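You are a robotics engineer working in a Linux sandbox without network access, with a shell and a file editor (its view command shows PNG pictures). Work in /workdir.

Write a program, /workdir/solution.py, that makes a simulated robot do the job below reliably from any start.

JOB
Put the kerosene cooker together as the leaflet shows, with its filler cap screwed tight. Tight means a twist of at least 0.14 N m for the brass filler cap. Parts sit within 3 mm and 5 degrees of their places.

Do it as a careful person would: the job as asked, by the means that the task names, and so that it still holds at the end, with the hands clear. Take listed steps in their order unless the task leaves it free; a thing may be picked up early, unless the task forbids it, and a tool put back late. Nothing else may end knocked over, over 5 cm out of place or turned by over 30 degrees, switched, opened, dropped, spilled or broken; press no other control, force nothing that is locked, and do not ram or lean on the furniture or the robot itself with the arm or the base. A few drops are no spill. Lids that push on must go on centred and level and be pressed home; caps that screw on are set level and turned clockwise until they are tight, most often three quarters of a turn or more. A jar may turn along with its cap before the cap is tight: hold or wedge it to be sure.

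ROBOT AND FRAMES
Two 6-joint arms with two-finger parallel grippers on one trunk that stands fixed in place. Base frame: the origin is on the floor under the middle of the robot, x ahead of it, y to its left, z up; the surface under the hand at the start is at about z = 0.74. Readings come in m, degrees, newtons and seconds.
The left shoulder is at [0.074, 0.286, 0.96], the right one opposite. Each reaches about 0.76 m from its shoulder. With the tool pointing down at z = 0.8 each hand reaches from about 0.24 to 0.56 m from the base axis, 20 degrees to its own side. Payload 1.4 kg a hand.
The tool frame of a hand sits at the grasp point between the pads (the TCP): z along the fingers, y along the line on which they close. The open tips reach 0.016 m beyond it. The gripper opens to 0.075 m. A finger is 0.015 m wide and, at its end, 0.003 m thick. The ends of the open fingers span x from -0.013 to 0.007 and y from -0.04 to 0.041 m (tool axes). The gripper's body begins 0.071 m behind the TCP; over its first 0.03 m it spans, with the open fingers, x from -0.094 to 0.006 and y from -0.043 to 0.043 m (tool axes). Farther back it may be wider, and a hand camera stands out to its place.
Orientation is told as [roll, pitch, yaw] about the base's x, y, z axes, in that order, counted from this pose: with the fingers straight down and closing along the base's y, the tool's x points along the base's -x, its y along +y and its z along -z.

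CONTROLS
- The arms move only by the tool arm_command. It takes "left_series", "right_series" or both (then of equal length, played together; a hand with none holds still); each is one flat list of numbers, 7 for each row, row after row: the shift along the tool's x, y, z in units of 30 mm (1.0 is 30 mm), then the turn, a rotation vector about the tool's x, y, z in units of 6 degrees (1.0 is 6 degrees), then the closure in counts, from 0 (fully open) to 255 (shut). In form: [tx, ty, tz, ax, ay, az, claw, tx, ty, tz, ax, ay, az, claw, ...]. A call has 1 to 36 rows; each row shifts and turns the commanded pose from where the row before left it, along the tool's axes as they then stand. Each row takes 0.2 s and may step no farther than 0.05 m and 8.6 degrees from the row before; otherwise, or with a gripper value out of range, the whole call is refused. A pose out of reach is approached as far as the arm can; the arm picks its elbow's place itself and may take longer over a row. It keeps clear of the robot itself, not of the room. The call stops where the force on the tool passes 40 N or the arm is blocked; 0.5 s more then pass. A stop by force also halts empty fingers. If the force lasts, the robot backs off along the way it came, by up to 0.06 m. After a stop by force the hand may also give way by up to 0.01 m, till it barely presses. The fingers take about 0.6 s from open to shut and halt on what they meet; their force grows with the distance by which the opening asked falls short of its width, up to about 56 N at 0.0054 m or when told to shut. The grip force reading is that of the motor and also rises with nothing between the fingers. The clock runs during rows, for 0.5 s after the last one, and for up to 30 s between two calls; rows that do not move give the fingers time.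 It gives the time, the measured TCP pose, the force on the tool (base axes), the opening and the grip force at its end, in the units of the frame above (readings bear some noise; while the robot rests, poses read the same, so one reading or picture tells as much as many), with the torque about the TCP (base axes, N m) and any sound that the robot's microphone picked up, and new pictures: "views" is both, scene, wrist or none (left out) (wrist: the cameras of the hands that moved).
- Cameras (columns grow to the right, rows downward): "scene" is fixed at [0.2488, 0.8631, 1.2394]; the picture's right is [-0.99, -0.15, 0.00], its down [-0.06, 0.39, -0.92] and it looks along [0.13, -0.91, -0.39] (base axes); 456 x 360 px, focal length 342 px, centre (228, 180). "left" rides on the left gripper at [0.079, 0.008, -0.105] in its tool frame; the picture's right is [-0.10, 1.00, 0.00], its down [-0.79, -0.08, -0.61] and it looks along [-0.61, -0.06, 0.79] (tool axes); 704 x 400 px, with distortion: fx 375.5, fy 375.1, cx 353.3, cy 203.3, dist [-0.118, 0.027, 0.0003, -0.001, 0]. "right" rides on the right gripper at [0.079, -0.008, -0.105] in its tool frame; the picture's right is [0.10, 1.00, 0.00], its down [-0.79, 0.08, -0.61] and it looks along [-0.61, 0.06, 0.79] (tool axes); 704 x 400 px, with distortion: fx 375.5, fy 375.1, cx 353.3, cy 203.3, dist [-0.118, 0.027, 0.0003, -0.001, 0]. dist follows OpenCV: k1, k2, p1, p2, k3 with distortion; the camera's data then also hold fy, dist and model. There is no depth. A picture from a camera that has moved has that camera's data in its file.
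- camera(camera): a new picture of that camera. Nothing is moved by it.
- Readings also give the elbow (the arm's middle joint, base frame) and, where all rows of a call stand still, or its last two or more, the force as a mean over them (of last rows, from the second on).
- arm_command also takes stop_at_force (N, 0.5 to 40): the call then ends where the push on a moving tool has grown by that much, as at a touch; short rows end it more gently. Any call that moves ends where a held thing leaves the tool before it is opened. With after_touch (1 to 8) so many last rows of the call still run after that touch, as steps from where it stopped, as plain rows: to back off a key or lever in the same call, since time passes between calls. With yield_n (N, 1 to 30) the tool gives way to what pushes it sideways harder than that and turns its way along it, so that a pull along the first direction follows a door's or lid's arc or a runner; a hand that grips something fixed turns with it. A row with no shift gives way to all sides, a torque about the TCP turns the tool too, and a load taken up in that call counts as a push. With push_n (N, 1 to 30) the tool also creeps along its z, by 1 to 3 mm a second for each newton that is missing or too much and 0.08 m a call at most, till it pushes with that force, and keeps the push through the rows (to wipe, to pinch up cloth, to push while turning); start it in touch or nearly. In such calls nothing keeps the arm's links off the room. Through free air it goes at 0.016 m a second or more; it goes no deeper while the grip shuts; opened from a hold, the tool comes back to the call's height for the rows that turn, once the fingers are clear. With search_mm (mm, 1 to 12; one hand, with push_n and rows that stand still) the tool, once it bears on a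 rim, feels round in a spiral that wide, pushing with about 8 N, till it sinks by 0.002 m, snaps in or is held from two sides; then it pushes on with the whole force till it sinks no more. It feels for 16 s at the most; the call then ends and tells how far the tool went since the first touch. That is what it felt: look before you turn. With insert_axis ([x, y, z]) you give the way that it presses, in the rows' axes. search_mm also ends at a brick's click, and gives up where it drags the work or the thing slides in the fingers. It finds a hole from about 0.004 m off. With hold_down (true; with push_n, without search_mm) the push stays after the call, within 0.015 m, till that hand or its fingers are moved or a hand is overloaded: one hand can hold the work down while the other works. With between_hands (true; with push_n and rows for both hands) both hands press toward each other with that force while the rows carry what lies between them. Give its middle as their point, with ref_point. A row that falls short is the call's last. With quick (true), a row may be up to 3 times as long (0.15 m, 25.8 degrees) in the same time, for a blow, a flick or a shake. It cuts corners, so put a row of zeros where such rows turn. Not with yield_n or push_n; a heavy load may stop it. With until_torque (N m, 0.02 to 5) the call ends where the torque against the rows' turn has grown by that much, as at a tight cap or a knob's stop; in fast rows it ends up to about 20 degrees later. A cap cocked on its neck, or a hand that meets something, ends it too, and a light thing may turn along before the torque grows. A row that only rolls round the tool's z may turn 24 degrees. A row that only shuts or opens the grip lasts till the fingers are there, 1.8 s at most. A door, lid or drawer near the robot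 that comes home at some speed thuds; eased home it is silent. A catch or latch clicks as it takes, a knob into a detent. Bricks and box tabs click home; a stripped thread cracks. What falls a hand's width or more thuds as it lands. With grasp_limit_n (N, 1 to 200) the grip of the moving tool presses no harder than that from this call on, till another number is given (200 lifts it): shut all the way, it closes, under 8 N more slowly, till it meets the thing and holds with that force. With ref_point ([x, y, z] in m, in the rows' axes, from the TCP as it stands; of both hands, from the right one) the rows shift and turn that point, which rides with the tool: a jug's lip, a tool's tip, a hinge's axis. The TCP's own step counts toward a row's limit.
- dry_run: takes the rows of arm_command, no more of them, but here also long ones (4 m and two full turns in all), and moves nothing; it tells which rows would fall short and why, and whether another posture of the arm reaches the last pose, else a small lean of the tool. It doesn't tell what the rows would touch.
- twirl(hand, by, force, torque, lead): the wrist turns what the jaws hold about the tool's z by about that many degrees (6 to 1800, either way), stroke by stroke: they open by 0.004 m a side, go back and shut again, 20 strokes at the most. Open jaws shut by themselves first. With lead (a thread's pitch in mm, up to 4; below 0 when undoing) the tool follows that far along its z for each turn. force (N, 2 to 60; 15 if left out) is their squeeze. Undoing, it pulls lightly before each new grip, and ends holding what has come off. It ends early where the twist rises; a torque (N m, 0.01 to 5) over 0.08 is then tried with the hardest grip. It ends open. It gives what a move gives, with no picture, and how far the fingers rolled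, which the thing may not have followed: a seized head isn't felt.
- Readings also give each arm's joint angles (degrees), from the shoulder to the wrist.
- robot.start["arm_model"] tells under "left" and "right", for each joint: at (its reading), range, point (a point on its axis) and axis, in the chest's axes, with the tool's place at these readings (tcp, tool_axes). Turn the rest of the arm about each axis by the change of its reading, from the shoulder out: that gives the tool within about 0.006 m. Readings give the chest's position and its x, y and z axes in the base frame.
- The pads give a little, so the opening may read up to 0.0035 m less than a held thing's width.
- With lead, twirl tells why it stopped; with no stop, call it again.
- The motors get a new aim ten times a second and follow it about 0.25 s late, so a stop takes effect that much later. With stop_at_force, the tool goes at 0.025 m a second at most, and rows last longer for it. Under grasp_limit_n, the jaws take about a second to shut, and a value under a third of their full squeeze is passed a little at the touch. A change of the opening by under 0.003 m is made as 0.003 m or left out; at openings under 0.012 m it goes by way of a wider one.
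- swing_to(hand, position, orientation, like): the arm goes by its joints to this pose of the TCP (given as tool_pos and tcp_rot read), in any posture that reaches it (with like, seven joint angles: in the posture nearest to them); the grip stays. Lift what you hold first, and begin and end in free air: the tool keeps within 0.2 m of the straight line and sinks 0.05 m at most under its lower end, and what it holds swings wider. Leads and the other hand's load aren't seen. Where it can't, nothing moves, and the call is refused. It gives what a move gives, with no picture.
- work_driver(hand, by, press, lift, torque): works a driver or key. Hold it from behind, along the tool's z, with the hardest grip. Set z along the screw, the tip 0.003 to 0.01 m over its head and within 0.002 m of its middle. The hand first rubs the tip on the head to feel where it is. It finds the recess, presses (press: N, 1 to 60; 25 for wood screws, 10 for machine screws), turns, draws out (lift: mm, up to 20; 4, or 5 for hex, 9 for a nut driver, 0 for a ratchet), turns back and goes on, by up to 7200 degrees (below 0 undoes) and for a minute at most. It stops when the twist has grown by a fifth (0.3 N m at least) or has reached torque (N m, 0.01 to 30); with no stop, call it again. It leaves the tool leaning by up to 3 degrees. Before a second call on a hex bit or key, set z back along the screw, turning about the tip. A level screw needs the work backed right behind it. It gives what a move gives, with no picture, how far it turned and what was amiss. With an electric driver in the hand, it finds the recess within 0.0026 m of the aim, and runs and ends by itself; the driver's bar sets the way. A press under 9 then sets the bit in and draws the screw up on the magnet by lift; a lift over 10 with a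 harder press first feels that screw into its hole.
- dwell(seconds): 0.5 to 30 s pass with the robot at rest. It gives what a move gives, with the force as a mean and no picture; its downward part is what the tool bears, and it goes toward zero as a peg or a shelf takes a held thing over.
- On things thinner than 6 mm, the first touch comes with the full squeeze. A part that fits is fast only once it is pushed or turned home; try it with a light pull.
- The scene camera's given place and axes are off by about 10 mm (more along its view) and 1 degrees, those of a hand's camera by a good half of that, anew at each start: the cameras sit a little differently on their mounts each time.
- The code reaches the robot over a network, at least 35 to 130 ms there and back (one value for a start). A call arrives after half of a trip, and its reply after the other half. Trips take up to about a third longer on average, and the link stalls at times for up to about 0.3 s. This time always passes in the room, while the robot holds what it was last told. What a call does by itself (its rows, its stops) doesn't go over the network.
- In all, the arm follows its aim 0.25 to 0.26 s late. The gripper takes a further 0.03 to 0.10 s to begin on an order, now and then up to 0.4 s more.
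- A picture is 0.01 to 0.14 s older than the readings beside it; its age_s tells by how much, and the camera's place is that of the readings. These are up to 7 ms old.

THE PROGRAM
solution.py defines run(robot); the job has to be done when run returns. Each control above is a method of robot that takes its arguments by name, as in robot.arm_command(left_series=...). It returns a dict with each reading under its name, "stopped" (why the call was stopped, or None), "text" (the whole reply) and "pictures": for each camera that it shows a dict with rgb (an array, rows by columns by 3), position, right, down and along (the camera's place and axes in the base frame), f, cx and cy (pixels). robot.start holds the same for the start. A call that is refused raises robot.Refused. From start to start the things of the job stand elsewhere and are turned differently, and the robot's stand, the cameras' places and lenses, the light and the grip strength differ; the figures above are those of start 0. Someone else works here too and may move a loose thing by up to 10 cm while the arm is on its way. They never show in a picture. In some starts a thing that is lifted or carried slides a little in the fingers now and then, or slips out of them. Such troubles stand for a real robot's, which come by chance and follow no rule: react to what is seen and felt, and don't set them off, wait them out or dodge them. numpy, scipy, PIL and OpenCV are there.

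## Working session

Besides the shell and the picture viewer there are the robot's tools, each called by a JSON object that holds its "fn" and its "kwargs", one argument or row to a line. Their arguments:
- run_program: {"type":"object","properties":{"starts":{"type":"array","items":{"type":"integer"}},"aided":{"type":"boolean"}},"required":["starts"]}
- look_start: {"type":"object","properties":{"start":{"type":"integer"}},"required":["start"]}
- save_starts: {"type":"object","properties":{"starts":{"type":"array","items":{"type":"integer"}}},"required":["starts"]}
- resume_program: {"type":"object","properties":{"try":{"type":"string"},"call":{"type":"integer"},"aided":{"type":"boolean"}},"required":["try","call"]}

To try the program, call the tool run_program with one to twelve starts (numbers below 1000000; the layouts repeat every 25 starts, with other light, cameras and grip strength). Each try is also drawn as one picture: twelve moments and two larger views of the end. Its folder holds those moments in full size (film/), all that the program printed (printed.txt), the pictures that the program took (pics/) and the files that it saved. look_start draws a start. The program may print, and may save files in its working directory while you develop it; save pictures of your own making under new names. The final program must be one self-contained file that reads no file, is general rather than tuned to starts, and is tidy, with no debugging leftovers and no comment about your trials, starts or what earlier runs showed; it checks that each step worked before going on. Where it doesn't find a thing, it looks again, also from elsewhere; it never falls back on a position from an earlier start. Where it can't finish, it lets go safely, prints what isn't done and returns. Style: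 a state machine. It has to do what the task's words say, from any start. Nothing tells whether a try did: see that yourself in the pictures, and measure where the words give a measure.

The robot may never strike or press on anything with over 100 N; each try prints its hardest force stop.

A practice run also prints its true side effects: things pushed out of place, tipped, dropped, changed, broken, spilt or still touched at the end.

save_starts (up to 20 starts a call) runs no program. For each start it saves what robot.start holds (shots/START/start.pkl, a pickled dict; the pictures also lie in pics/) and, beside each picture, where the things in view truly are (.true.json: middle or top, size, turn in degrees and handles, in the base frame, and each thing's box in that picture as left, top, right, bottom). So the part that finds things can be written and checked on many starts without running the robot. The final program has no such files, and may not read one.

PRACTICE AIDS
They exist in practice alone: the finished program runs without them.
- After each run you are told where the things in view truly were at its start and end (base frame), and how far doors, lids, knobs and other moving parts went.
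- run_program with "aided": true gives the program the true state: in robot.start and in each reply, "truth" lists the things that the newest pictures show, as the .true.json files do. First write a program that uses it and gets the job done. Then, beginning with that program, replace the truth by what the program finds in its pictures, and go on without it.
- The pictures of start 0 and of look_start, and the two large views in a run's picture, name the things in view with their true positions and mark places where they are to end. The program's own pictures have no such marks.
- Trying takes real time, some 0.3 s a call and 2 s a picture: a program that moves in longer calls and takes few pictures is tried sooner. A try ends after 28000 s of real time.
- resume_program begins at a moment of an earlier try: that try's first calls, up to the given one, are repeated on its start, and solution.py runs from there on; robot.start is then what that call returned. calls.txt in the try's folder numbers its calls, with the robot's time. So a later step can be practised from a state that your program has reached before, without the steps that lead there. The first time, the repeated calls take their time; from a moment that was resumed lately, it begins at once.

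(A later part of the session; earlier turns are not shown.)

```bash
cd /workdir; ls; wc -l src/*.py; cat build.sh; ls runs | tail -20
```

```text
bak
build.sh
d
lib.py
pics
runs
shots
solution.py
src
start0
tools
v
   227 src/a_geometry.py
   208 src/b_shapes.py
   186 src/c_vision.py
   420 src/d_world.py
   292 src/e_arm.py
   239 src/f_plan.py
   248 src/g_search.py
   671 src/h_job.py
  2491 total
#!/bin/bash
# build.sh [extra files]
cd /workdir; cat src/[a-z]_*.py > lib.py; cat lib.py "$@" > solution.py
020_start17
021_start0
021_start1
021_start10
021_start14
021_start18
021_start2
022_start1
023_start11
023_start18
023_start3
023_start4
023_start5
023_start7
024_start12
024_start16
024_start18
024_start28
024_start31
024_start34
```

```bash
cd /workdir; cat src/h_job.py
```

```text
# ---------------------------------------------------------------- the two arms together

# Poses of the left tool (place; heading, pitch, roll); the right one's are their mirror images.
HOME = ((0.27, 0.44, 1.0), (25, 15, 0))
SURVEY = [((0.36, 0.11, 1.02), (-25, 14, 0)), ((0.42, 0.2, 0.99), (-65, 22, 0)),
          ((0.33, 0.04, 0.99), (15, 16, 0)), ((0.27, 0.2, 0.99), (-12, 0, 0)),
          ((0.4, 0.3, 1.04), (4, 18, 0)), ((0.28, 0.39, 0.99), (0, 2, 0))]
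RACK_HOLES = [shift(0.3455, y, 0.002) for y in (-0.105, -0.035, 0.035, 0.105)]


def mirrored(side, place, angles):
    sign = 1 if side == "left" else -1
    heading, pitch, roll = np.array(angles) * DEG
    return pose(leaning(sign * heading, pitch, sign * roll), np.array(place) * (1, sign, 1))


def demand(kind, score, frame):
    if not found(kind, score):
        raise Trouble(f"the {kind} is not to be seen")
    return frame


def bearing_of(view, point):
    ray = point - view.camera[:3, 3]
    return np.arctan2(ray[1], ray[0])


class Crew:
    """The two arms, their cameras and the estimate that they share."""

    def __init__(self, robot):
        self.world = World(robot.start)
        self.arms = {side: Arm(robot, self.world, side) for side in SIDES}
        for side in SIDES:
            self.world.fit_fingers(View(robot.start["pictures"][side], side, self.world.joints[side]))
        self.tank, self.board = self.world.add("tank"), self.world.add("board")

    def park(self, side):
        arm = self.arms[side]
        goal = solve_joints(side, mirrored(side, *HOME))
        if abs(goal - arm.joints).max() > 5 * DEG:
            arm.travel(goal)

    def snap(self, side, focus=None):
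        """Takes a picture and updates the estimate, trying hardest for one thing."""
        view = self.arms[side].photo()
        for thing in self.world.held(side):
            if thing.shape.slim:
                self.world.follow_slide(view, thing)
        self.world.observe(view)
        if focus:
            self.world.follow(view, focus)
        for thing, score in view.scores.items():
            thing.missed = 0 if score >= SEEN else thing.missed + (score < 0.45 * SEEN)
        return view

    def look(self, side, marks, focus=None, **wishes):
        """Takes a picture of some points from a good place."""
        arm = self.arms[side]
        if arm.width > 2 * MM and not self.world.held(side):
            arm.claw = 255
        arm.travel(viewpoint(self.world, side, marks, **wishes))
        arm.rest()
        return self.snap(side, focus)

    def tour(self, stray):
        """Pictures of the whole table, from places that stray so far from the usual ones."""
        views = []
        for side in SIDES:
            self.arms[side].claw = 255
            self.park(side)
        for side, arm in self.arms.items():
            for place, angles in SURVEY:
                aim = mirrored(side, place, angles + self.world.chance.uniform(-stray, stray, 3) * (1, 0.4, 0))
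                arm.travel(solve_joints(side, aim))
                arm.rest()
                views.append(self.snap(side))
            self.park(side)
        return views

    def find_tank_and_board(self, views):
        """The tank's drum first shows how the arms err; then the rest can be told by its edges."""
        world, tank = self.world, self.tank
        tank.shape = SHAPES["drum"]
        try:
            world.put(tank, demand("drum", *Search(world, views).find_drum()), spread(20, 20, 0.3, 0.2, 0.2, 0))
            world.recall(views)
            for view in views:
                view.camera = world.camera(view.side, view.joints)
            search = Search(world, views)
            frame = demand("neck", *search.find_neck(world.frame_of(tank)))
        finally:
            tank.shape = SHAPES["tank"]
            world.lose(tank)
        world.put(self.board, demand("board", *search.find_board()), spread(6, 6, 0.2, 0.05, 0.05, 1))
        world.put(tank, frame, ON_LEVEL)
        world.recall(views)

    def spot(self, search, thing, around):
        """The likeliest place of a lost thing in the views of a search: score, pose and parent."""
        if not search.views:
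            return 0, np.eye(4), None
        if thing is self.tank:
            score, frame = search.find("drum", around=around)
            return score, search.find_neck(frame)[1], None
        options = [(*search.find(thing.kind, HOLDS[thing.kind].tilts, around), None)]
        if len(search.views) > 1 and self.world.under(thing):
            options.append((*search.find_caught(thing.kind, thing.last_place), None))
        for parent, seat in thing.homes:
            if parent.base is not None:
                frame = self.world.frame_of(parent) @ seat
                options.append((1.25 * search.rate(thing.kind, frame[None], 2)[0], frame, parent))
        return max(options, key=lambda option: option[0])

    def nearest_free(self, point):
        """The empty hand to look at a point with; the other one makes way."""
        free = [side for side in SIDES if not self.world.held(side)]
        side = min(free, key=lambda side: length(point - SHOULDER[side]))
        if other_side(side) in free:
            self.park(other_side(side))
        return side

    def tell_ends(self, cap):
        """Finds out which way round a loose cap lies: its shut end is an even disc, its bore is not."""
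        world, spent = self.world, []
        disc = grid((-0.01, -0.01), (0.0101, 0.0101), MM)
        disc = np.pad(disc[length(disc) < 0.0098], ((0, 0), (0, 1)))

        def near_end():
            frame = world.frame_of(cap)
            shut = frame[:3, 2] @ liked > 0
            return shut, carry(frame, disc + shut * cap.shape.height * UP), (2 * shut - 1) * frame[:3, 2]

        def turn_round():
            world.put(cap, cap.shape.flipped(world.frame_of(cap)), IN_SEAT)
            return self.snap(side, cap)

        for _ in range(3):
            side = self.nearest_free(world.middle(cap))
            liked = UP + unit((SHOULDER[side] - world.middle(cap)) * (1, 1, 0)) / 3
            _, face, outward = near_end()
            view = self.look(side, face[::12], cap, distance=0.16, facing=outward + liked / 2,
                             spent=spent, ignore=[cap])
            if not view.sees(cap):
                view = turn_round()
            shut, face, outward = near_end()
            spent.append(view.camera[:3, 3])
            uneven = view.unevenness(carry(inverse(view.camera), face))
            slant = angle_between(outward, spent[-1] - face.mean(0))
            if uneven is not None and view.sees(cap) and slant < 65 * DEG:
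                if (uneven > 0.27) == shut:
                    turn_round()
                return
        world.lose(cap)
        raise Trouble("the cap's ends are not to be told apart")

    def seek(self, thing, views=()):
        """Looks for a thing from one place after another, till a close look and another agree on it."""
        world, views, aimed = self.world, list(views), []
        world.lose(thing)
        kind = "drum" if thing is self.tank else thing.kind
        for looks in range(16):
            search = Search(world, views)
            score, frame, parent = self.spot(search, thing, thing.last_place if looks < 5 else None)
            middle = carry(frame, thing.shape.middle)
            earlier = [view for place, view in aimed if length(middle - place) < 0.025]
            if earlier and found(thing.kind, score) and search.witnesses(kind, frame, least_score(thing.kind)) > 1:
                search.place(thing, frame, parent)
                world.recall(views[-2:])
                if kind == "cap" and parent is None:
                    self.tell_ends(thing)
                return
            likely = found(thing.kind, 1.6 * score) and len(earlier) < 2
            if not likely and looks < 2 and thing.last_place is not None:
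                likely, frame = True, search.strew(kind, thing.last_place[None, :2])[0]
                middle = carry(frame, thing.shape.middle)
            if likely:
                marks, last = thing.shape.marks(frame), (earlier or views[-1:])[:1]
                wishes = {"distance": 0.17 + thing.shape.reach, "spent": [view.camera[:3, 3] for view in last],
                          "across": [bearing_of(view, middle) for view in last]}
            else:
                marks, wishes = search.unseen(thing.last_place), {"distance": 0.32, "elevation": 55 * DEG}
            views.append(self.look(self.nearest_free(marks.mean(0)), marks, **wishes))
            aimed += [(middle, views[-1])] if likely else []
        raise Trouble(f"the {thing.kind} is not to be found")


# ---------------------------------------------------------------- the job

IN_HAND, SLID = spread(0.5, 0.5, 0.5, 0.5, 0.5, 0.5), spread(2, 2, 2, 2, 2, 2)
CAP_TRAVEL = 4.5 * MM
BINDING, TIGHT = 0.1, 0.23
TURN_SQUEEZE, TIGHT_SQUEEZE = 28, 44
TRIES = 8


class Step:
    """One part and its seat on the tank (mm)."""

    def __init__(self, thing, x, y, z):
        self.thing, self.hold, self.seat = thing, HOLDS[thing.kind], shift(x * MM, y * MM, z * MM)
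        self.done, self.troubles = False, 0


class Job(Crew):
    """The state machine. Each state is a method that gives the next one."""

    def __init__(self, robot):
        super().__init__(robot)
        self.refused = robot.Refused
        leaflet = ([("cap", *NECK, 65), ("burner", 0, 0, 55), ("inner sleeve", 0, 0, 99),
                    ("outer sleeve", 0, 0, 99), ("jacket", 0, 0, 99)]
                   + [("leg", x, y, 57) for x, y, _ in SOCKETS] + [("support", 0, 0, 190)])
        self.steps = [Step(self.world.add(kind), *seat) for kind, *seat in leaflet]
        self.legs = [step for step in self.steps if step.thing.kind == "leg"]
        for step in self.steps:
            step.thing.homes = [(self.tank, step.seat)]
        self.steps[0].thing.homes.append((self.tank, shift(z=-CAP_TRAVEL) @ self.steps[0].seat))
        for leg in self.legs:
            leg.thing.homes = ([(self.tank, other.seat) for other in self.legs]
                               + [(self.board, hole) for hole in RACK_HOLES])
        self.step, self.arm, self.trouble = self.steps[0], self.arms["left"], None
        self.grasp = self.way = self.aside = self.strokes = None
        self.misses, self.spent, self.squeeze = 0, [], TIGHT_SQUEEZE

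    def run(self):
        state = self.survey
        while state:
            try:
                state = state()
            except (Trouble, self.refused) as trouble:
                self.trouble = str(trouble)
                self.step.troubles += 1
                state = self.recover if self.step.troubles < TRIES else self.finish

    # What the states have in common.

    @property
    def part(self):
        return self.step.thing

    @property
    def helper(self):
        return other_side(self.arm.side)

    @property
    def middle(self):
        return self.world.middle(self.part)

    def seat(self, step):
        """Where a part is to go. The support goes where the tops of the legs are."""
        seat = self.world.frame_of(self.tank) @ step.seat
        if step.thing.kind == "support" and all(leg.done for leg in self.legs):
            tops = [carry(inverse(seat) @ self.world.frame_of(leg.thing), (0, 0, 0.145)) @ (1, 1j, 0)
                    for leg in self.legs]
            eyes = [leg.seat[:3, 3] @ (1, 1j, 0) for leg in self.legs]
            seat = seat @ shift(np.mean(tops).real, np.mean(tops).imag) @ spin(np.angle(np.vdot(eyes, tops)))
        return seat

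    def offset(self, step):
        """How a part is off its seat: aside at its foot, upward, and in angle."""
        frame = inverse(self.seat(step)) @ self.world.frame_of(step.thing)
        yaw = 0 if step.thing.shape.round else (np.arctan2(frame[1, 0], frame[0, 0]) + np.pi / 4) % (np.pi / 2) - np.pi / 4
        return length(frame[:2, 3]), frame[2, 3], max(tilt_of(frame), abs(yaw))

    def seated(self, step, within=1.8 * MM):
        """Whether a part is down in its seat. One that is not centred rides high on the seat's rim."""
        aside, high, askew = self.offset(step)
        within = step.hold.lead / 2 if step.thing.shape.slim else within
        return aside < 4 * MM and high < within and askew < 4 * DEG

    def over_seat(self, height):
        """The tool's pose that holds the part at a height over its seat."""
        return shift(z=height) @ self.seat(self.step) @ self.way @ inverse(self.part.base)

    def at_part(self, gap=None):
        """The tool's pose to grasp the loose part, or a gap short of the fingers reaching it."""
        frame = self.world.frame_of(self.part)
        outward, depth = way_in(self.part, frame, self.grasp)
        return pose(at=outward * (0 if gap is None else depth + gap)) @ frame @ self.grasp

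    def measure(self, sigma):
        """Pictures the part with both cameras; tells in how many it shows."""
        self.world.doubt(self.part, sigma)
        own = self.snap(self.arm.side, self.part)
        views = [own, self.snap(self.helper, None if own.sees(self.part) else self.part)]
        self.follow_held(views)
        return sum(view.sees(self.part) for view in views)

    def follow_held(self, views):
        """If the held part does not show in the views of both cameras, finds how it has moved in the fingers."""
        world, part = self.world, self.part
        if part.parent in SIDES and not all(view.sees(part) for view in views):
            frame = Search(world, views, [part]).find_held(part)
            if frame is not None:
                world.put(part, frame, IN_HAND, part.parent)
                world.doubt(part, SLID)
                world.recall(views)

    def watch(self, marks, swept=()):
        """Has the helper look at the part and the tank from a new place, across the other's line of sight."""
        ray, tried = self.world.camera(self.arm.side)[:3, 2], []
        for wanted in (CLEAR, 0.5 * (CLEAR + SEEN), SEEN):
            focus = self.part if wanted < CLEAR and self.part.kind != "cap" else None
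            view = self.look(self.helper, marks, focus, distance=0.2, elevation=30 * DEG,
                             across=[np.arctan2(ray[1], ray[0])], spent=self.spent[-2:], ignore=[self.part],
                             swept=swept)
            self.spent.append(view.camera[:3, 3])
            if self.part.parent in SIDES and not view.sees(self.part):
                self.follow_held([self.snap(self.arm.side), view])
            anchored = any(score >= SEEN and thing is not self.part and self.tank in (thing, thing.parent)
                           for thing, score in view.scores.items())
            tried.append((anchored * view.scores.get(self.part, 0), view.joints))
            score, joints = max(tried, key=lambda pair: pair[0])
            if score >= wanted:
                if joints is not view.joints:
                    self.arms[self.helper].travel(joints)
< truncated lines 318-363 >
...leg", search.rate("leg", hole[None], 2)[0]):
                search.place(leg.thing, hole, self.board)
        unsure = []
        for thing in sorted(world.things, key=lambda thing: -thing.shape.radius):
            if thing.base is None:
                score, frame = search.find(thing.kind)
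                if found(thing.kind, score) and thing.kind != "leg":
                    search.place(thing, frame)
                if thing.base is None or thing.kind == "cap" or tilt_of(frame) > 2 * DEG:
                    unsure.append(thing)
        for thing in unsure:
            self.seek(thing, views)
        return self.next_step

    def next_step(self):
        """Takes up the first step that is not done, once all loose things' places are known."""
        for thing in self.world.things:
            if thing.base is None or thing.missed >= 4 and thing.parent is None and thing is not self.board:
                self.seek(thing)
        self.step = next((step for step in self.steps if not step.done), self.step)
        if self.step.done:
            return self.inspect
        for leg in self.legs if self.step in self.legs else ():
            if not leg.done and length(self.seat(leg)[:2, 3] - self.world.frame_of(self.part)[:2, 3]) < 0.01:
                leg.seat, self.step.seat = self.step.seat, leg.seat
        self.spent = []
        if self.part.parent is self.tank and self.seated(self.step):
            return self.take_cap if self.part.kind == "cap" else self.check
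        return self.approach

    def choose_leg(self):
        """Pairs the loose legs with the free sockets, and gives this step the pair that lies farthest."""
        steps, hopeless = [leg for leg in self.legs if not leg.done], 40
        plans = [[plan_seating(self.world, leg.thing, self.world.frame_of(leg.thing), self.seat(socket))
                  for socket in steps] for leg in steps]
        costs = np.array([[plan[0] if plan else hopeless for plan in row] for row in plans])
        pair = max(zip(*linear_sum_assignment(costs)),
                   key=lambda pair: self.seat(steps[pair[1]])[0, 3] - (costs[pair] == hopeless))
        leg, socket = steps[pair[0]], steps[pair[1]]
        leg.thing, self.step.thing = self.step.thing, leg.thing
        socket.seat, self.step.seat = self.step.seat, socket.seat

    def approach(self):
        """Chooses a grasp and brings the open fingers over the part, making sure it is still there."""
        if self.step in self.legs:
            self.choose_leg()
        world, part, seat = self.world, self.part, self.seat(self.step)
        frame = world.frame_of(part)
        _, side, turned, grasp, *aside = plan_seating(world, part, frame, seat) or plan_detour(world, part, seat)
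        if turned[:3, 2] @ frame[:3, 2] < 0:
            frame = part.shape.flipped(frame)
            world.put(part, frame, IN_SEAT)
        self.arm, self.grasp = self.arms[side], inverse(frame) @ turned @ grasp
        self.aside = aside[0] @ inverse(turned) @ frame if aside else None
        self.reach_part()
        return self.pick

    def reach_part(self):
        """Brings the open fingers round the part. If it doesn't show on the way, looks for it first."""
        arm, world, part, opening = self.arm, self.world, self.part, self.step.hold.opening
        world.doubt(part, spread(1, 1, 0.2, 0.2, 0.2, 1))
        for looked in (False, True):
            self.park(self.helper)
            arm.claw = claw_for(opening)
            goals = world.joints_for(arm.side, np.array([self.at_part(gap) for gap in (0.06, 0.045, 0.03, 0.015)]))
            arm.travel(goals[np.minimum(Room(world, arm.side, opening).clearance(goals), 0.015).argmax()])
            arm.rest()
            view = self.snap(arm.side, part)
            if looked or view.sees(part):
                break
            view = self.look(self.nearest_free(self.middle), part.shape.marks(world.frame_of(part)), part,
                             distance=0.15 + part.shape.reach, spent=[view.camera[:3, 3]])
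            self.still_there(view, SEEN)
        arm.settle(self.at_part(0.008), 2 * MM)
        self.still_there(self.snap(arm.side, part), 0.45 * SEEN)
        arm.settle(self.at_part(0.004), 1.2 * MM)
        arm.way_out = (self.at_part(0.015) - self.at_part())[:3, 3]
        # A low part is pinched with the fingertips right down on what it lies on.
        lying = part.shape.slim and tilt_of(world.frame_of(part)) > 70 * DEG
        deeper = 3.5 * MM if part.kind == "support" else 1.5 * MM * lying
        arm.creep(shift(z=-deeper) @ self.at_part(), 0.012)

    def still_there(self, view, least):
        if view.scores.get(self.part, SEEN / 2) < least:
            self.world.lose(self.part)
            raise Trouble(f"the {self.part.kind} is not where it was")

    def pick(self):
        """Shuts the fingers and lifts the part."""
        arm, world, part, hold = self.arm, self.world, self.part, self.step.hold
        self.snap(arm.side)
        frame = world.frame_of(part)
        arm.grip()
        if not max(hold.thick - 4 * MM, 0.4 * hold.thick) < arm.width < hold.thick + 3 * MM:
            world.lose(part)
            arm.set_width(hold.opening)
            raise Trouble(f"the fingers did not close on the {part.kind} as they should")
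        world.put(part, frame, spread(1, 1, 1, 0.3, 0.3, 0.3), arm.side)
        world.doubt(part, SLID)
        arm.bear(hold.weight, self.middle)
        for _ in range(3):
            to_lift = frame[2, 3] + 0.03 - world.frame_of(part)[2, 3]
            if to_lift < 0.01:
                break
            arm.way_out = min(to_lift, 0.035) * UP
            arm.back_off()
            self.snap(arm.side, part)
            world.doubt(part, IN_HAND)
        return self.carry_over if self.aside is None else self.put_aside

    def put_aside(self):
        """Sets the part down on the board, to take it anew."""
        arm, part, place, self.aside = self.arm, self.part, self.aside, None
        if place is None:
            places = list(free_places(self.world, part, arm.side, inverse(part.base)))
            if not places:
                part.base = inverse(self.grasp)
                places = list(free_places(self.world, part, arm.side, self.grasp))
            if not places:
                raise Trouble(f"no place to set the {part.kind} down")
            _, place = (best_stopover(self.world, part, self.seat(self.step), places)
                        or min(places, key=lambda pair: pair[0]))
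        self.park(self.helper)
        self.set_down(place)
        return self.next_step

    def carry_over(self):
        """Brings the part over its seat."""
        arm, world, part, hold = self.arm, self.world, self.part, self.step.hold
        room = Room(world, arm.side, hold.opening, skip=[part], alone=True)
        cost, frame = best_seating(room, part, self.seat(self.step), inverse(part.base), slack=1)
        if not np.isfinite(cost):
            return self.put_aside
        self.way, self.misses = inverse(self.seat(self.step)) @ frame, 0
        self.park(self.helper)
        gaps = (0.008, 0.015, 0.03)
        goals = world.joints_for(arm.side, np.array([self.over_seat(hold.clear + gap) for gap in gaps]))
        arm.travel(goals[max(np.sum(in_reach(arm.side, goals, 2 * DEG)) - 1, 0)])
        arm.rest()
        world.doubt(part, SLID)
        self.snap(arm.side, part)
        arm.settle(self.over_seat(hold.clear + 0.008), 2 * MM)
        self.watch_seat()
        return self.align

    def align(self):
        """Centres the part just over its seat, as both cameras see it."""
        arm, hold = self.arm, self.step.hold
        if self.offset(self.step)[1] > hold.lead + 0.02:
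            arm.settle(self.over_seat(hold.clear + 0.004), 1.5 * MM)
            arm.way_out = hold.clear * UP
            arm.creep(self.over_seat(hold.lead + 0.006), 0.02)
            arm.resync()
        for rounds in range(6):
            arm.settle(self.over_seat(hold.lead + 0.004), point=self.part.base[:3, 3])
            seen = self.measure(IN_HAND)
            aside, high, askew = self.offset(self.step)
            if seen + rounds > 1 and seen and aside < (1 + 0.15 * rounds) * MM and askew < 1.5 * DEG:
                break
            if rounds == 3 or rounds == 1 and not seen:
                self.watch_seat()
        if not seen:
            raise Trouble(f"the {self.part.kind} does not show over its seat")
        return self.lower

    def lower(self):
        """Lets the part down; if it does not go home, lifts it to try again."""
        arm, hold = self.arm, self.step.hold
        arm.way_out = (hold.clear + 0.01) * UP
        arm.creep(self.over_seat(0))
        deflected = length((arm.tool - self.over_seat(0))[:2, 3]) > 0.012
        for force in () if deflected else (2, 5):
            arm.press(hold.weight + force, self.middle)
            if self.measure(IN_HAND) and self.seated(self.step):
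                return self.release
        self.misses += 1
        if self.misses > 3:
            raise Trouble(f"the {self.part.kind} does not go home")
        arm.creep(self.over_seat(hold.lead + 0.005), 0.012)
        arm.resync()
        self.measure(SLID)
        if self.misses > 1:
            self.watch_seat()
        return self.align

    def release(self):
        self.arm.bear(-self.step.hold.weight, self.middle)
        self.let_go(self.tank, self.offset(self.step)[1] * self.part.shape.slim)
        return self.check

    def check(self):
        """Makes sure that the part has stayed in its seat."""
        part = self.part
        if not (self.measure(IN_HAND) and self.seated(self.step, 2.5 * MM)):
            self.world.doubt(part, IN_SEAT)
            if not (self.watch(part.shape.marks(self.world.frame_of(part))) and self.seated(self.step, 2.5 * MM)):
                self.world.lose(part)
                raise Trouble(f"the {part.kind} did not stay in its seat")
        self.step.done = part.kind != "cap"
        return self.next_step

    def turning(self, start, end):
        """The tool's poses round the cap, from one angle of a stroke to another."""
        grasp, first, _ = self.strokes
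        angles = first - np.linspace(start, end, int(abs(end - start) / (7 * DEG)) + 2)
        return shift(z=self.offset(self.step)[1]) @ self.seat(self.step) @ spin(angles) @ grasp

    def stroke(self, squeeze, stops, limit):
        """Turns the cap from stop to stop, or till the twist passes a limit, and goes back open."""
        arm, twists = self.arm, []
        arm.grip(squeeze)
        if abs(arm.width - self.step.hold.thick) > 4 * MM:
            arm.set_width(self.step.hold.opening)
            raise Trouble("the fingers did not close on the cap as they should")
        try:
            for start, end in itertools.pairwise(stops):
                arm.sweep(self.turning(start, end), 2)
                twists.append(arm.reply[arm.side + "_moment"][2])
                if twists[-1] > limit:
                    break
            arm.sweep(self.turning(end, end))
        finally:
            arm.set_width(self.step.hold.opening)
        self.world.doubt(self.part, spread(0.2, 0.2, 0.7, 0.2, 0.2, 0))
        if max(twists) > BINDING:
            self.world.doubt(self.tank, spread(2, 2, 0, 0, 0, 3))
        self.snap(self.helper, self.tank)
        arm.sweep(self.turning(end, 0))
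        self.misses += 1
        if self.misses > 24:
            raise Trouble("the cap does not get tight")
        return twists

    def take_cap(self):
        """Brings the open fingers round the cap on the neck, with the helper watching."""
        world, cap = self.world, self.part
        side, *self.strokes = plan_strokes(world, cap, self.seat(self.step))
        self.arm, self.grasp = self.arms[side], inverse(world.frame_of(cap)) @ self.turning(0, 0)[0]
        self.reach_part()
        self.watch(cap.shape.marks(world.frame_of(cap)), self.arm.solve(self.turning(0, self.strokes[2])[::-3]))
        self.misses = 0
        return self.screw

    def screw(self):
        """Runs the cap down its thread, a stroke at a time, till the twist rises."""
        twists = self.stroke(TURN_SQUEEZE, np.linspace(0, self.strokes[2], 4), BINDING)
        return self.tighten if twists[-1] > BINDING else self.screw

    def tighten(self):
        """Turns on in small steps with a harder grip, till the twist holds and the cap is seen to be down."""
        twist = np.mean(sorted(self.stroke(self.squeeze, np.arange(9) * 3 * DEG, np.inf))[-3:])
        if twist < BINDING:
            return self.screw
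        if twist < TIGHT:
            self.squeeze += 6
            return self.tighten
        self.arm.back_off()
        self.measure(IN_SEAT)
        if self.offset(self.step)[1] > -CAP_TRAVEL / 3 or not self.seated(self.step):
            raise Trouble("the cap binds before it is down")
        self.step.done = True
        return self.next_step

    def inspect(self):
        """Looks at the finished cooker from both sides."""
        marks = np.vstack([step.thing.shape.marks(self.world.frame_of(step.thing), 5) for step in self.steps])
        for step in self.steps:
            self.world.doubt(step.thing, IN_HAND)
        for side in SIDES:
            self.park(other_side(side))
            self.look(side, marks, distance=0.3, elevation=35 * DEG, ignore=self.world.things)
        for step in self.steps:
            step.done = self.seated(step, 3 * MM)
        self.trouble = "not all parts sit in their places"
        return self.finish

    def recover(self):
        """Gets the hands into the open after trouble, and goes on from what is known."""
        for arm in self.arms.values():
            arm.resync()
            arm.back_off()
        if self.board.base is None:
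            return self.survey
        if self.tank.missed >= 3 or self.tank.base is None:
            self.seek(self.tank)
        if self.world.held(self.arm.side):
            self.aside = None
            return self.put_aside if self.step.troubles == TRIES - 3 else self.carry_over
        if self.step.troubles > 1 and self.step.troubles % 2:
            self.world.lose(self.part)
        return self.next_step

    def finish(self):
        """Sets down what is held, takes the hands clear and tells what is not done."""
        chores = [arm.back_off for arm in self.arms.values()]
        if self.world.held(self.arm.side):
            self.aside = None
            chores.append(self.put_aside)
        for chore in chores + [functools.partial(self.park, side) for side in (self.arm.side, self.helper)]:
            try:
                chore()
            except (Trouble, self.refused) as trouble:
                print(f"While clearing up: {trouble}.")
        left = [step.thing.kind for step in self.steps if not step.done]
        print(f"Not done: {', '.join(left)}; {self.trouble}." if left else "The cooker is assembled, its cap tight.")


def run(robot):
    Job(robot).run()
```

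```bash
cd /workdir; cat src/e_arm.py
```

```text
# ---------------------------------------------------------------- room to move, and moving

STICKING = np.array([0.3, 0.85, -0.8, 0.55, 0.55, 0.45]) * DEG
FADING = np.array([-1.5, -1.5, 1.25, 1.25, -1, -1, 0.8, 0.8, -0.6, -0.6, 0.35, 0.35, 0])
STIFFNESS = np.array([80, 80, 80, 10, 10, 10.0])
JOINT_COST = np.array([0.4, 0.35, 0.3, 0.2, 0.2, 0.12])
LINK_GUARD = 16 * MM


def other_side(side):
    return SIDES[side == "left"]


def claw_for(width):
    return int(np.clip(255 * (1 - width / OPEN), 0, 255))


def in_reach(side, joints, margin=0.0):
    """Whether joints keep within their ranges, with the camera clear of the shoulder."""
    camera = carry(chain(side, joints)[0], CAMERA_AT)
    return (((joints > JOINT_LOW + margin) & (joints < JOINT_HIGH - margin)).all(-1)
            & (length((camera - SHOULDER[side])[..., :2]) > 0.125) & (camera[..., 0] > 0.12))


def arm_balls(world, side, joints):
    """Coarse balls round an arm and its hand."""
    fingers = np.array([(0, 0, 0, 0.02), (-0.02, 0, -0.04, 0.045)]) + (0, 0, 0, world.width[side] / 2)
    hand = np.vstack([HAND_BALLS, fingers])
    return np.vstack([link_balls(chain(side, joints)[1]) + (0, 0, 0, LINK_GUARD),
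                      np.c_[carry(world.tool(side, joints), hand[:, :3]), hand[:, 3]]])


class Room:
    """Measures how far one arm, with what it holds, stays from everything else."""

    def __init__(self, world, side, width=None, load=None, skip=(), alone=False):
        self.world, self.side = world, side
        self.balls = hand_balls(world.width[side] if width is None else width)
        self.floor, held = world.floor(), world.held(side)
        loads = [(thing.shape, thing.base) for thing in held if thing not in skip]
        for shape, frame in loads + ([load] if load else []):
            self.balls = np.vstack([self.balls, np.c_[carry(frame, shape.balls[:, :3]), shape.balls[:, 3]]])
        self.things = [(thing.shape, inverse(world.frame_of(thing)), world.overhang(thing))
                       for thing in world.known() if thing not in held and thing not in skip]
        other = other_side(side)
        self.other = arm_balls(world, other, world.joints[other])
        if alone:
            self.other = np.array([[*SHOULDER[other], 0.06]])
        boards = [world.frame_of(thing) for thing in world.known() if thing.kind == "board"]
        self.back = boards[0][:2, 3] + (0.2, -0.1) if boards else np.array([0.6, -0.2])

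    def from_things(self, points, radius):
        gaps = (points[..., 2] - radius)[..., None] - (TABLE_TOP, self.floor)
        for shape, back, overhang in self.things:
            local = carry(back, points)
            near = length(local - shape.middle) < shape.reach + overhang + radius + 0.04
            if near.any():
                gap = shape.distance(local[near]) - radius[near]
                gaps[near] = np.minimum(gaps[near], gap[:, None] - (0, overhang))
        return gaps

    def clearance(self, joints):
        return self.gaps(joints).min(1)

    def gaps(self, joints):
        """At each of some joint readings, the gap to what is known and to where lost things may be."""
        reached = in_reach(self.side, joints)
        gaps = np.full((len(joints), 2), -1.0)
        if not reached.any():
            return gaps
        joints = joints[reached]
        links = link_balls(chain(self.side, joints)[1])
        hand = carry(self.world.tool(self.side, joints), self.balls[:, :3])
        points = np.concatenate([hand, links[..., :3]], 1)
        radius = np.broadcast_to(np.r_[self.balls[:, 3], links[0, :, 3]], points.shape[:2])
        x, y, z = np.moveaxis(points, -1, 0)
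        behind = np.maximum(self.back[0] + 0.45 * (z - TABLE_TOP) - x, self.back[1] - y) - radius
        trunk = np.maximum(x - 0.16, z - 0.9) - radius
        fixed = np.minimum(behind + 0.02, trunk).min(1)
        some = np.r_[0:len(self.balls):3, -links.shape[1]:0]
        apart = length(points[:, some, None] - self.other[:, :3]) - self.other[:, 3]
        apart = apart.min(2) - radius[:, some] - LINK_GUARD * (some < 0)
        gaps[reached] = self.from_things(points, radius).min(1)
        gaps[reached, 0] = np.min([gaps[reached, 0], fixed, apart.min(1) - 0.015], 0)
        return gaps

    def route(self, goal, margin=0.02):
        """Joint readings to pass through on a clear way to a goal, with less margin if need be."""
        for part in (1, 1, 0.7, 0.5, 0.3):
            way = self._route(goal, part * margin)
            if way is not None:
                return way
        raise Trouble(f"no clear way for the {self.side} arm")

    def _route(self, goal, margin):
        world, side = self.world, self.side
        ends = np.array([world.joints[side], goal])
        tools = world.tool(side, ends)
        allowed = np.minimum(self.gaps(ends) - 3 * MM, margin)
        nodes = [ends]
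        for tool in tools:
            out = unit((tool[:3, 3] - SHOULDER[side]) * (1, 1, 0))
            raised = [pose(turn(np.cross(out, UP), pitch) @ tool[:3, :3], tool[:3, 3] + up * UP - back * out)
                      for up in (0.03, 0.07, 0.12, 0.18) for back, pitch in
                      ((0, 0), (0.06, 0), (0.13, 0), (0, 15 * DEG), (0.06, 30 * DEG))]
            strayed = pose(at=world.chance.uniform((-0.06, -0.06, 0.02), (0.06, 0.06, 0.2), (12, 3))) @ tool
            nodes.append(world.joints_for(side, np.vstack([raised, strayed])))
        mixes = ends[0] + world.chance.random((80, 1)) * (ends[1] - ends[0])
        nodes.append(mixes + world.chance.normal((0, -0.25, 0, -0.2, 0, 0), 0.3, mixes.shape))
        nodes = np.vstack(nodes)

        def clear(joints):
            away = length(world.tool(side, joints)[:, None, :3, 3] - tools[:, :3, 3])
            away = np.maximum(away, 0.1 * abs(joints[:, None] - ends).max(-1))
            wanted = np.minimum((allowed + 0.25 * away[..., None]).min(1), margin)
            return (self.gaps(joints) >= wanted).all(1)

        nodes = nodes[clear(nodes) | (np.arange(len(nodes)) < 2)]
        cost = length((nodes[:, None] - nodes) * JOINT_COST) + 0.02
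        checked = set()
        while True:
            before = dijkstra(cost, indices=1, return_predecessors=True)[1]
            if before[0] < 0:
                return None
            way = [0]
            while way[-1] != 1:
                way.append(before[way[-1]])
            for a, b in zip(way, way[1:]):
                if (a, b) not in checked:
                    checked.add((a, b))
                    if not clear(np.linspace(nodes[a], nodes[b], int(cost[a, b] / 0.012) + 2)[1:-1]).all():
                        cost[a, b] = cost[b, a] = np.inf
                        break
            else:
                return nodes[way[1:]]


class Arm:
    """Drives one arm to true poses, against the sticking of its joints."""

    def __init__(self, robot, world, side):
        self.robot, self.world, self.side = robot, world, side
        self.claw, self.reply, self.way_out = 0, robot.start, None
        self.resync()

    @property
    def joints(self):
        return self.world.joints[self.side]

    @property
    def tool(self):
        return self.world.tool(self.side)

    @property
    def width(self):
        return self.world.width[self.side]

    def resync(self):
        self.aim = self.joints.copy()

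    def note(self, reply):
        self.reply = reply
        self.world.note(reply)
        for thing in self.world.held(self.side):
            if self.width < 0.4 * HOLDS[thing.kind].thick:
                self.world.lose(thing)
                self.resync()
                raise Trouble(f"the {thing.kind} slipped out of the fingers")

    def play(self, path, **options):
        """Sends the arm through joint angles, one row each. False if it was held up."""
        path = np.vstack([self.aim, path])
        tools = chain(self.side, path)[0]
        rows = []
        for step in inverse(tools[:-1]) @ tools[1:]:
            twist = twist_of(step)
            count = int(max(length(twist[:3]) / 0.048, length(twist[3:]) / (8.4 * DEG))) + 1
            for k in range(count):
                along = twist[:3] @ rotation(twist[3:] * k / count)
                rows.append([*along / count / 0.03, *twist[3:] / count / (6 * DEG), self.claw])
        for first in range(0, len(rows), 36):
            series = [float(value) for row in rows[first:first + 36] for value in row]
            self.note(self.robot.arm_command(**{self.side + "_series": series}, **options))
            if self.reply["stopped"] or "out of reach" in self.reply["text"]:
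                self.resync()
                return False
        self.aim = path[-1]
        return True

    def glide(self, goal, pace=1.0):
        """Rows for an eased move in joint space."""
        far = length((goal - self.aim) * JOINT_COST)
        count = int(max(far / 0.03, abs(goal - self.aim).max() / (6 * DEG)) / pace) + 2
        along = np.arange(1, count + 1)[:, None] / count
        return self.aim + (along - 0.1 * np.sin(2 * np.pi * along)) * (goal - self.aim)

    def travel(self, goal, margin=0.02):
        """Goes to joint readings by a clear way."""
        laden = self.world.held(self.side)
        for _ in range(3):
            for node in Room(self.world, self.side).route(goal, margin):
                lag = self.behind() if self.play(self.glide(node, 0.7 if laden else 1)) else np.inf
                if lag > 3 * DEG:
                    self.resync()
                if lag > (9 if laden else 6) * DEG:
                    break
            else:
                return
            margin += 0.01
        raise Trouble(f"the {self.side} arm is held up")

    def behind(self):
        return abs(self.aim - self.joints).max()

    def solve(self, tool):
        joints = self.world.joints_for(self.side, tool)
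        if np.isnan(joints).any():
            raise Trouble(f"out of the {self.side} arm's reach")
        return joints

    def settle(self, tool, within=0.8 * MM, point=(0, 0, 0)):
        """Brings the tool to a pose in free air. A fading tremble frees the joints."""
        for _ in range(3):
            goal = self.solve(tool)
            self.play(np.vstack([self.glide(goal, 0.5), goal + FADING[:, None] * STICKING]))
            self.resync()
            if length(carry(self.tool, point) - carry(tool, point)) < within:
                break

    def effort(self, force, point):
        """How far the joints are to be told past their place to exert a force at a point."""
        return jacobian(self.side, self.aim).T @ np.r_[force, np.cross(point, force)] / STIFFNESS

    def bear(self, weight, point):
        """Takes up a weight that acts at a point, or with a negative one gives it off."""
        aim = self.aim
        self.play(aim + self.effort(weight * UP, point) + FADING[8:, None] * STICKING)
        self.aim = aim

    def creep(self, tool, speed=0.008):
        """Moves straight to a pose, trembling so that the joints keep up."""
        start = self.world.tool(self.side, self.aim)
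        step = twist_of(inverse(start) @ tool)
        count = int(max(length(step[:3]), 0.1 * length(step[3:])) / (0.2 * speed)) + 1
        along = np.minimum(np.arange(1, count + 5) / count, 1)
        path = self.solve(np.array([start @ nudge(part * step) for part in along]))
        tremble = np.where(np.arange(len(path)) % 4 < 2, 0.95, -0.95)
        return self.play(np.vstack([path + tremble[:, None] * STICKING,
                                    path[-1] + FADING[6:, None] * STICKING]))

    def press(self, force, point):
        """Presses down at a point for a moment, trembling, and lets the joints go slack again."""
        goal = self.aim + self.effort(-force * UP, point)
        self.play(goal + np.r_[1, 1, -1, -1, FADING[2:]][:, None] * STICKING)
        self.play(self.joints + FADING[8:, None] * STICKING)

    def sweep(self, tools, push=0.0):
        """Follows poses briskly while pushing down, and comes to rest free of the joints' friction."""
        path = self.solve(tools)
        lead = 0.8 * abs(STICKING) * np.tanh(np.gradient(path, axis=0) / (0.05 * DEG))
        path = path + self.effort(-push * UP, tools[-1][:3, 3])
        if not self.play(np.vstack([path + lead, path[-1] + FADING[4:, None] * STICKING])):
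            raise Trouble(f"the {self.side} hand is held up")

    def back_off(self):
        """Leaves a tight place by the way it came."""
        way, self.way_out = self.way_out, None
        if way is not None:
            self.creep(pose(at=way) @ self.tool, 0.025)
            self.resync()

    def set_width(self, width):
        self.claw = claw_for(width)
        self.rest()

    def grip(self, force=200):
        self.claw = 255
        self.play(np.tile(self.aim, (5, 1)), grasp_limit_n=force)

    def rest(self):
        self.play(self.aim[None])

    def photo(self):
        picture = self.robot.camera(camera=self.side)["pictures"][self.side]
        joints = solve_joints(self.side, camera_pose(picture) @ inverse(self.world.mount[self.side]))
        if not np.isnan(joints).any():
            self.world.move(self.side, joints)
        view = View(picture, self.side, self.joints.copy())
        self.world.cover_robot(view)
        return view
```

```bash
cd /workdir; sed -n 312,368p src/h_job.py
```

```text
                           for thing, score in view.scores.items())
            tried.append((anchored * view.scores.get(self.part, 0), view.joints))
            score, joints = max(tried, key=lambda pair: pair[0])
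            if score >= wanted:
                if joints is not view.joints:
                    self.arms[self.helper].travel(joints)
                return True
        return False

    def watch_seat(self):
        """Has the helper look at the held part, and most of all at where its foot goes."""
        shape, low = self.part.shape, self.over_seat(self.step.hold.lead) @ self.part.base
        foot = shape.balls[shape.balls[:, 2] < 0.008, :3]
        foot = foot[np.linspace(0, len(foot) - 1, 10).astype(int)]
        if shape.slim:
            foot = carry(spin(ANY_WAY[::2]), (0.015, 0, 0.02)) + np.outer(np.arange(12) % 3, (0, 0, 0.03))
        self.watch(np.vstack([shape.marks(self.world.frame_of(self.part), 10), shape.marks(low, 16),
                              carry(low, foot), carry(shift(z=-0.01) @ low, foot)]))
        if self.tank.missed >= 3:
            raise Trouble("the tank is not where it was")

    def let_go(self, parent, sinking=0.0):
        """Opens the fingers round the part, which rests on something, and backs off."""
        frame, arm = shift(z=-sinking) @ self.world.frame_of(self.part), self.arm
        outward, depth = way_in(self.part, frame, inverse(frame) @ arm.tool)
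        self.world.put(self.part, frame, SLID, parent)
        arm.way_out = outward * (depth + 0.015)
        arm.set_width(self.step.hold.opening)
        arm.back_off()

    def set_down(self, place):
        """Takes the held part to a free place on the board and leaves it there."""
        arm, part = self.arm, self.part
        arm.travel(arm.solve(shift(z=0.03) @ place @ inverse(part.base)))
        self.world.doubt(part, SLID)
        self.snap(arm.side, part)
        arm.settle(shift(z=0.008) @ place @ inverse(part.base), 1.5 * MM)
        arm.creep(shift(z=-MM) @ place @ inverse(part.base))
        arm.bear(-self.step.hold.weight, self.middle)
        self.let_go(None)
        self.world.lose(part)

    # The states.

    def survey(self):
        """Finds the tank, the board and every part."""
        world = self.world
        views = self.tour(min(8 * self.step.troubles, 16))
        self.find_tank_and_board(views)
        search = Search(world, views)
        for leg, hole in zip(self.legs, world.frame_of(self.board) @ np.array(RACK_HOLES)):
            if found("leg", search.rate("leg", hole[None], 2)[0]):
                search.place(leg.thing, hole, self.board)
        unsure = []
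        for thing in sorted(world.things, key=lambda thing: -thing.shape.radius):
            if thing.base is None:
                score, frame = search.find(thing.kind)
```

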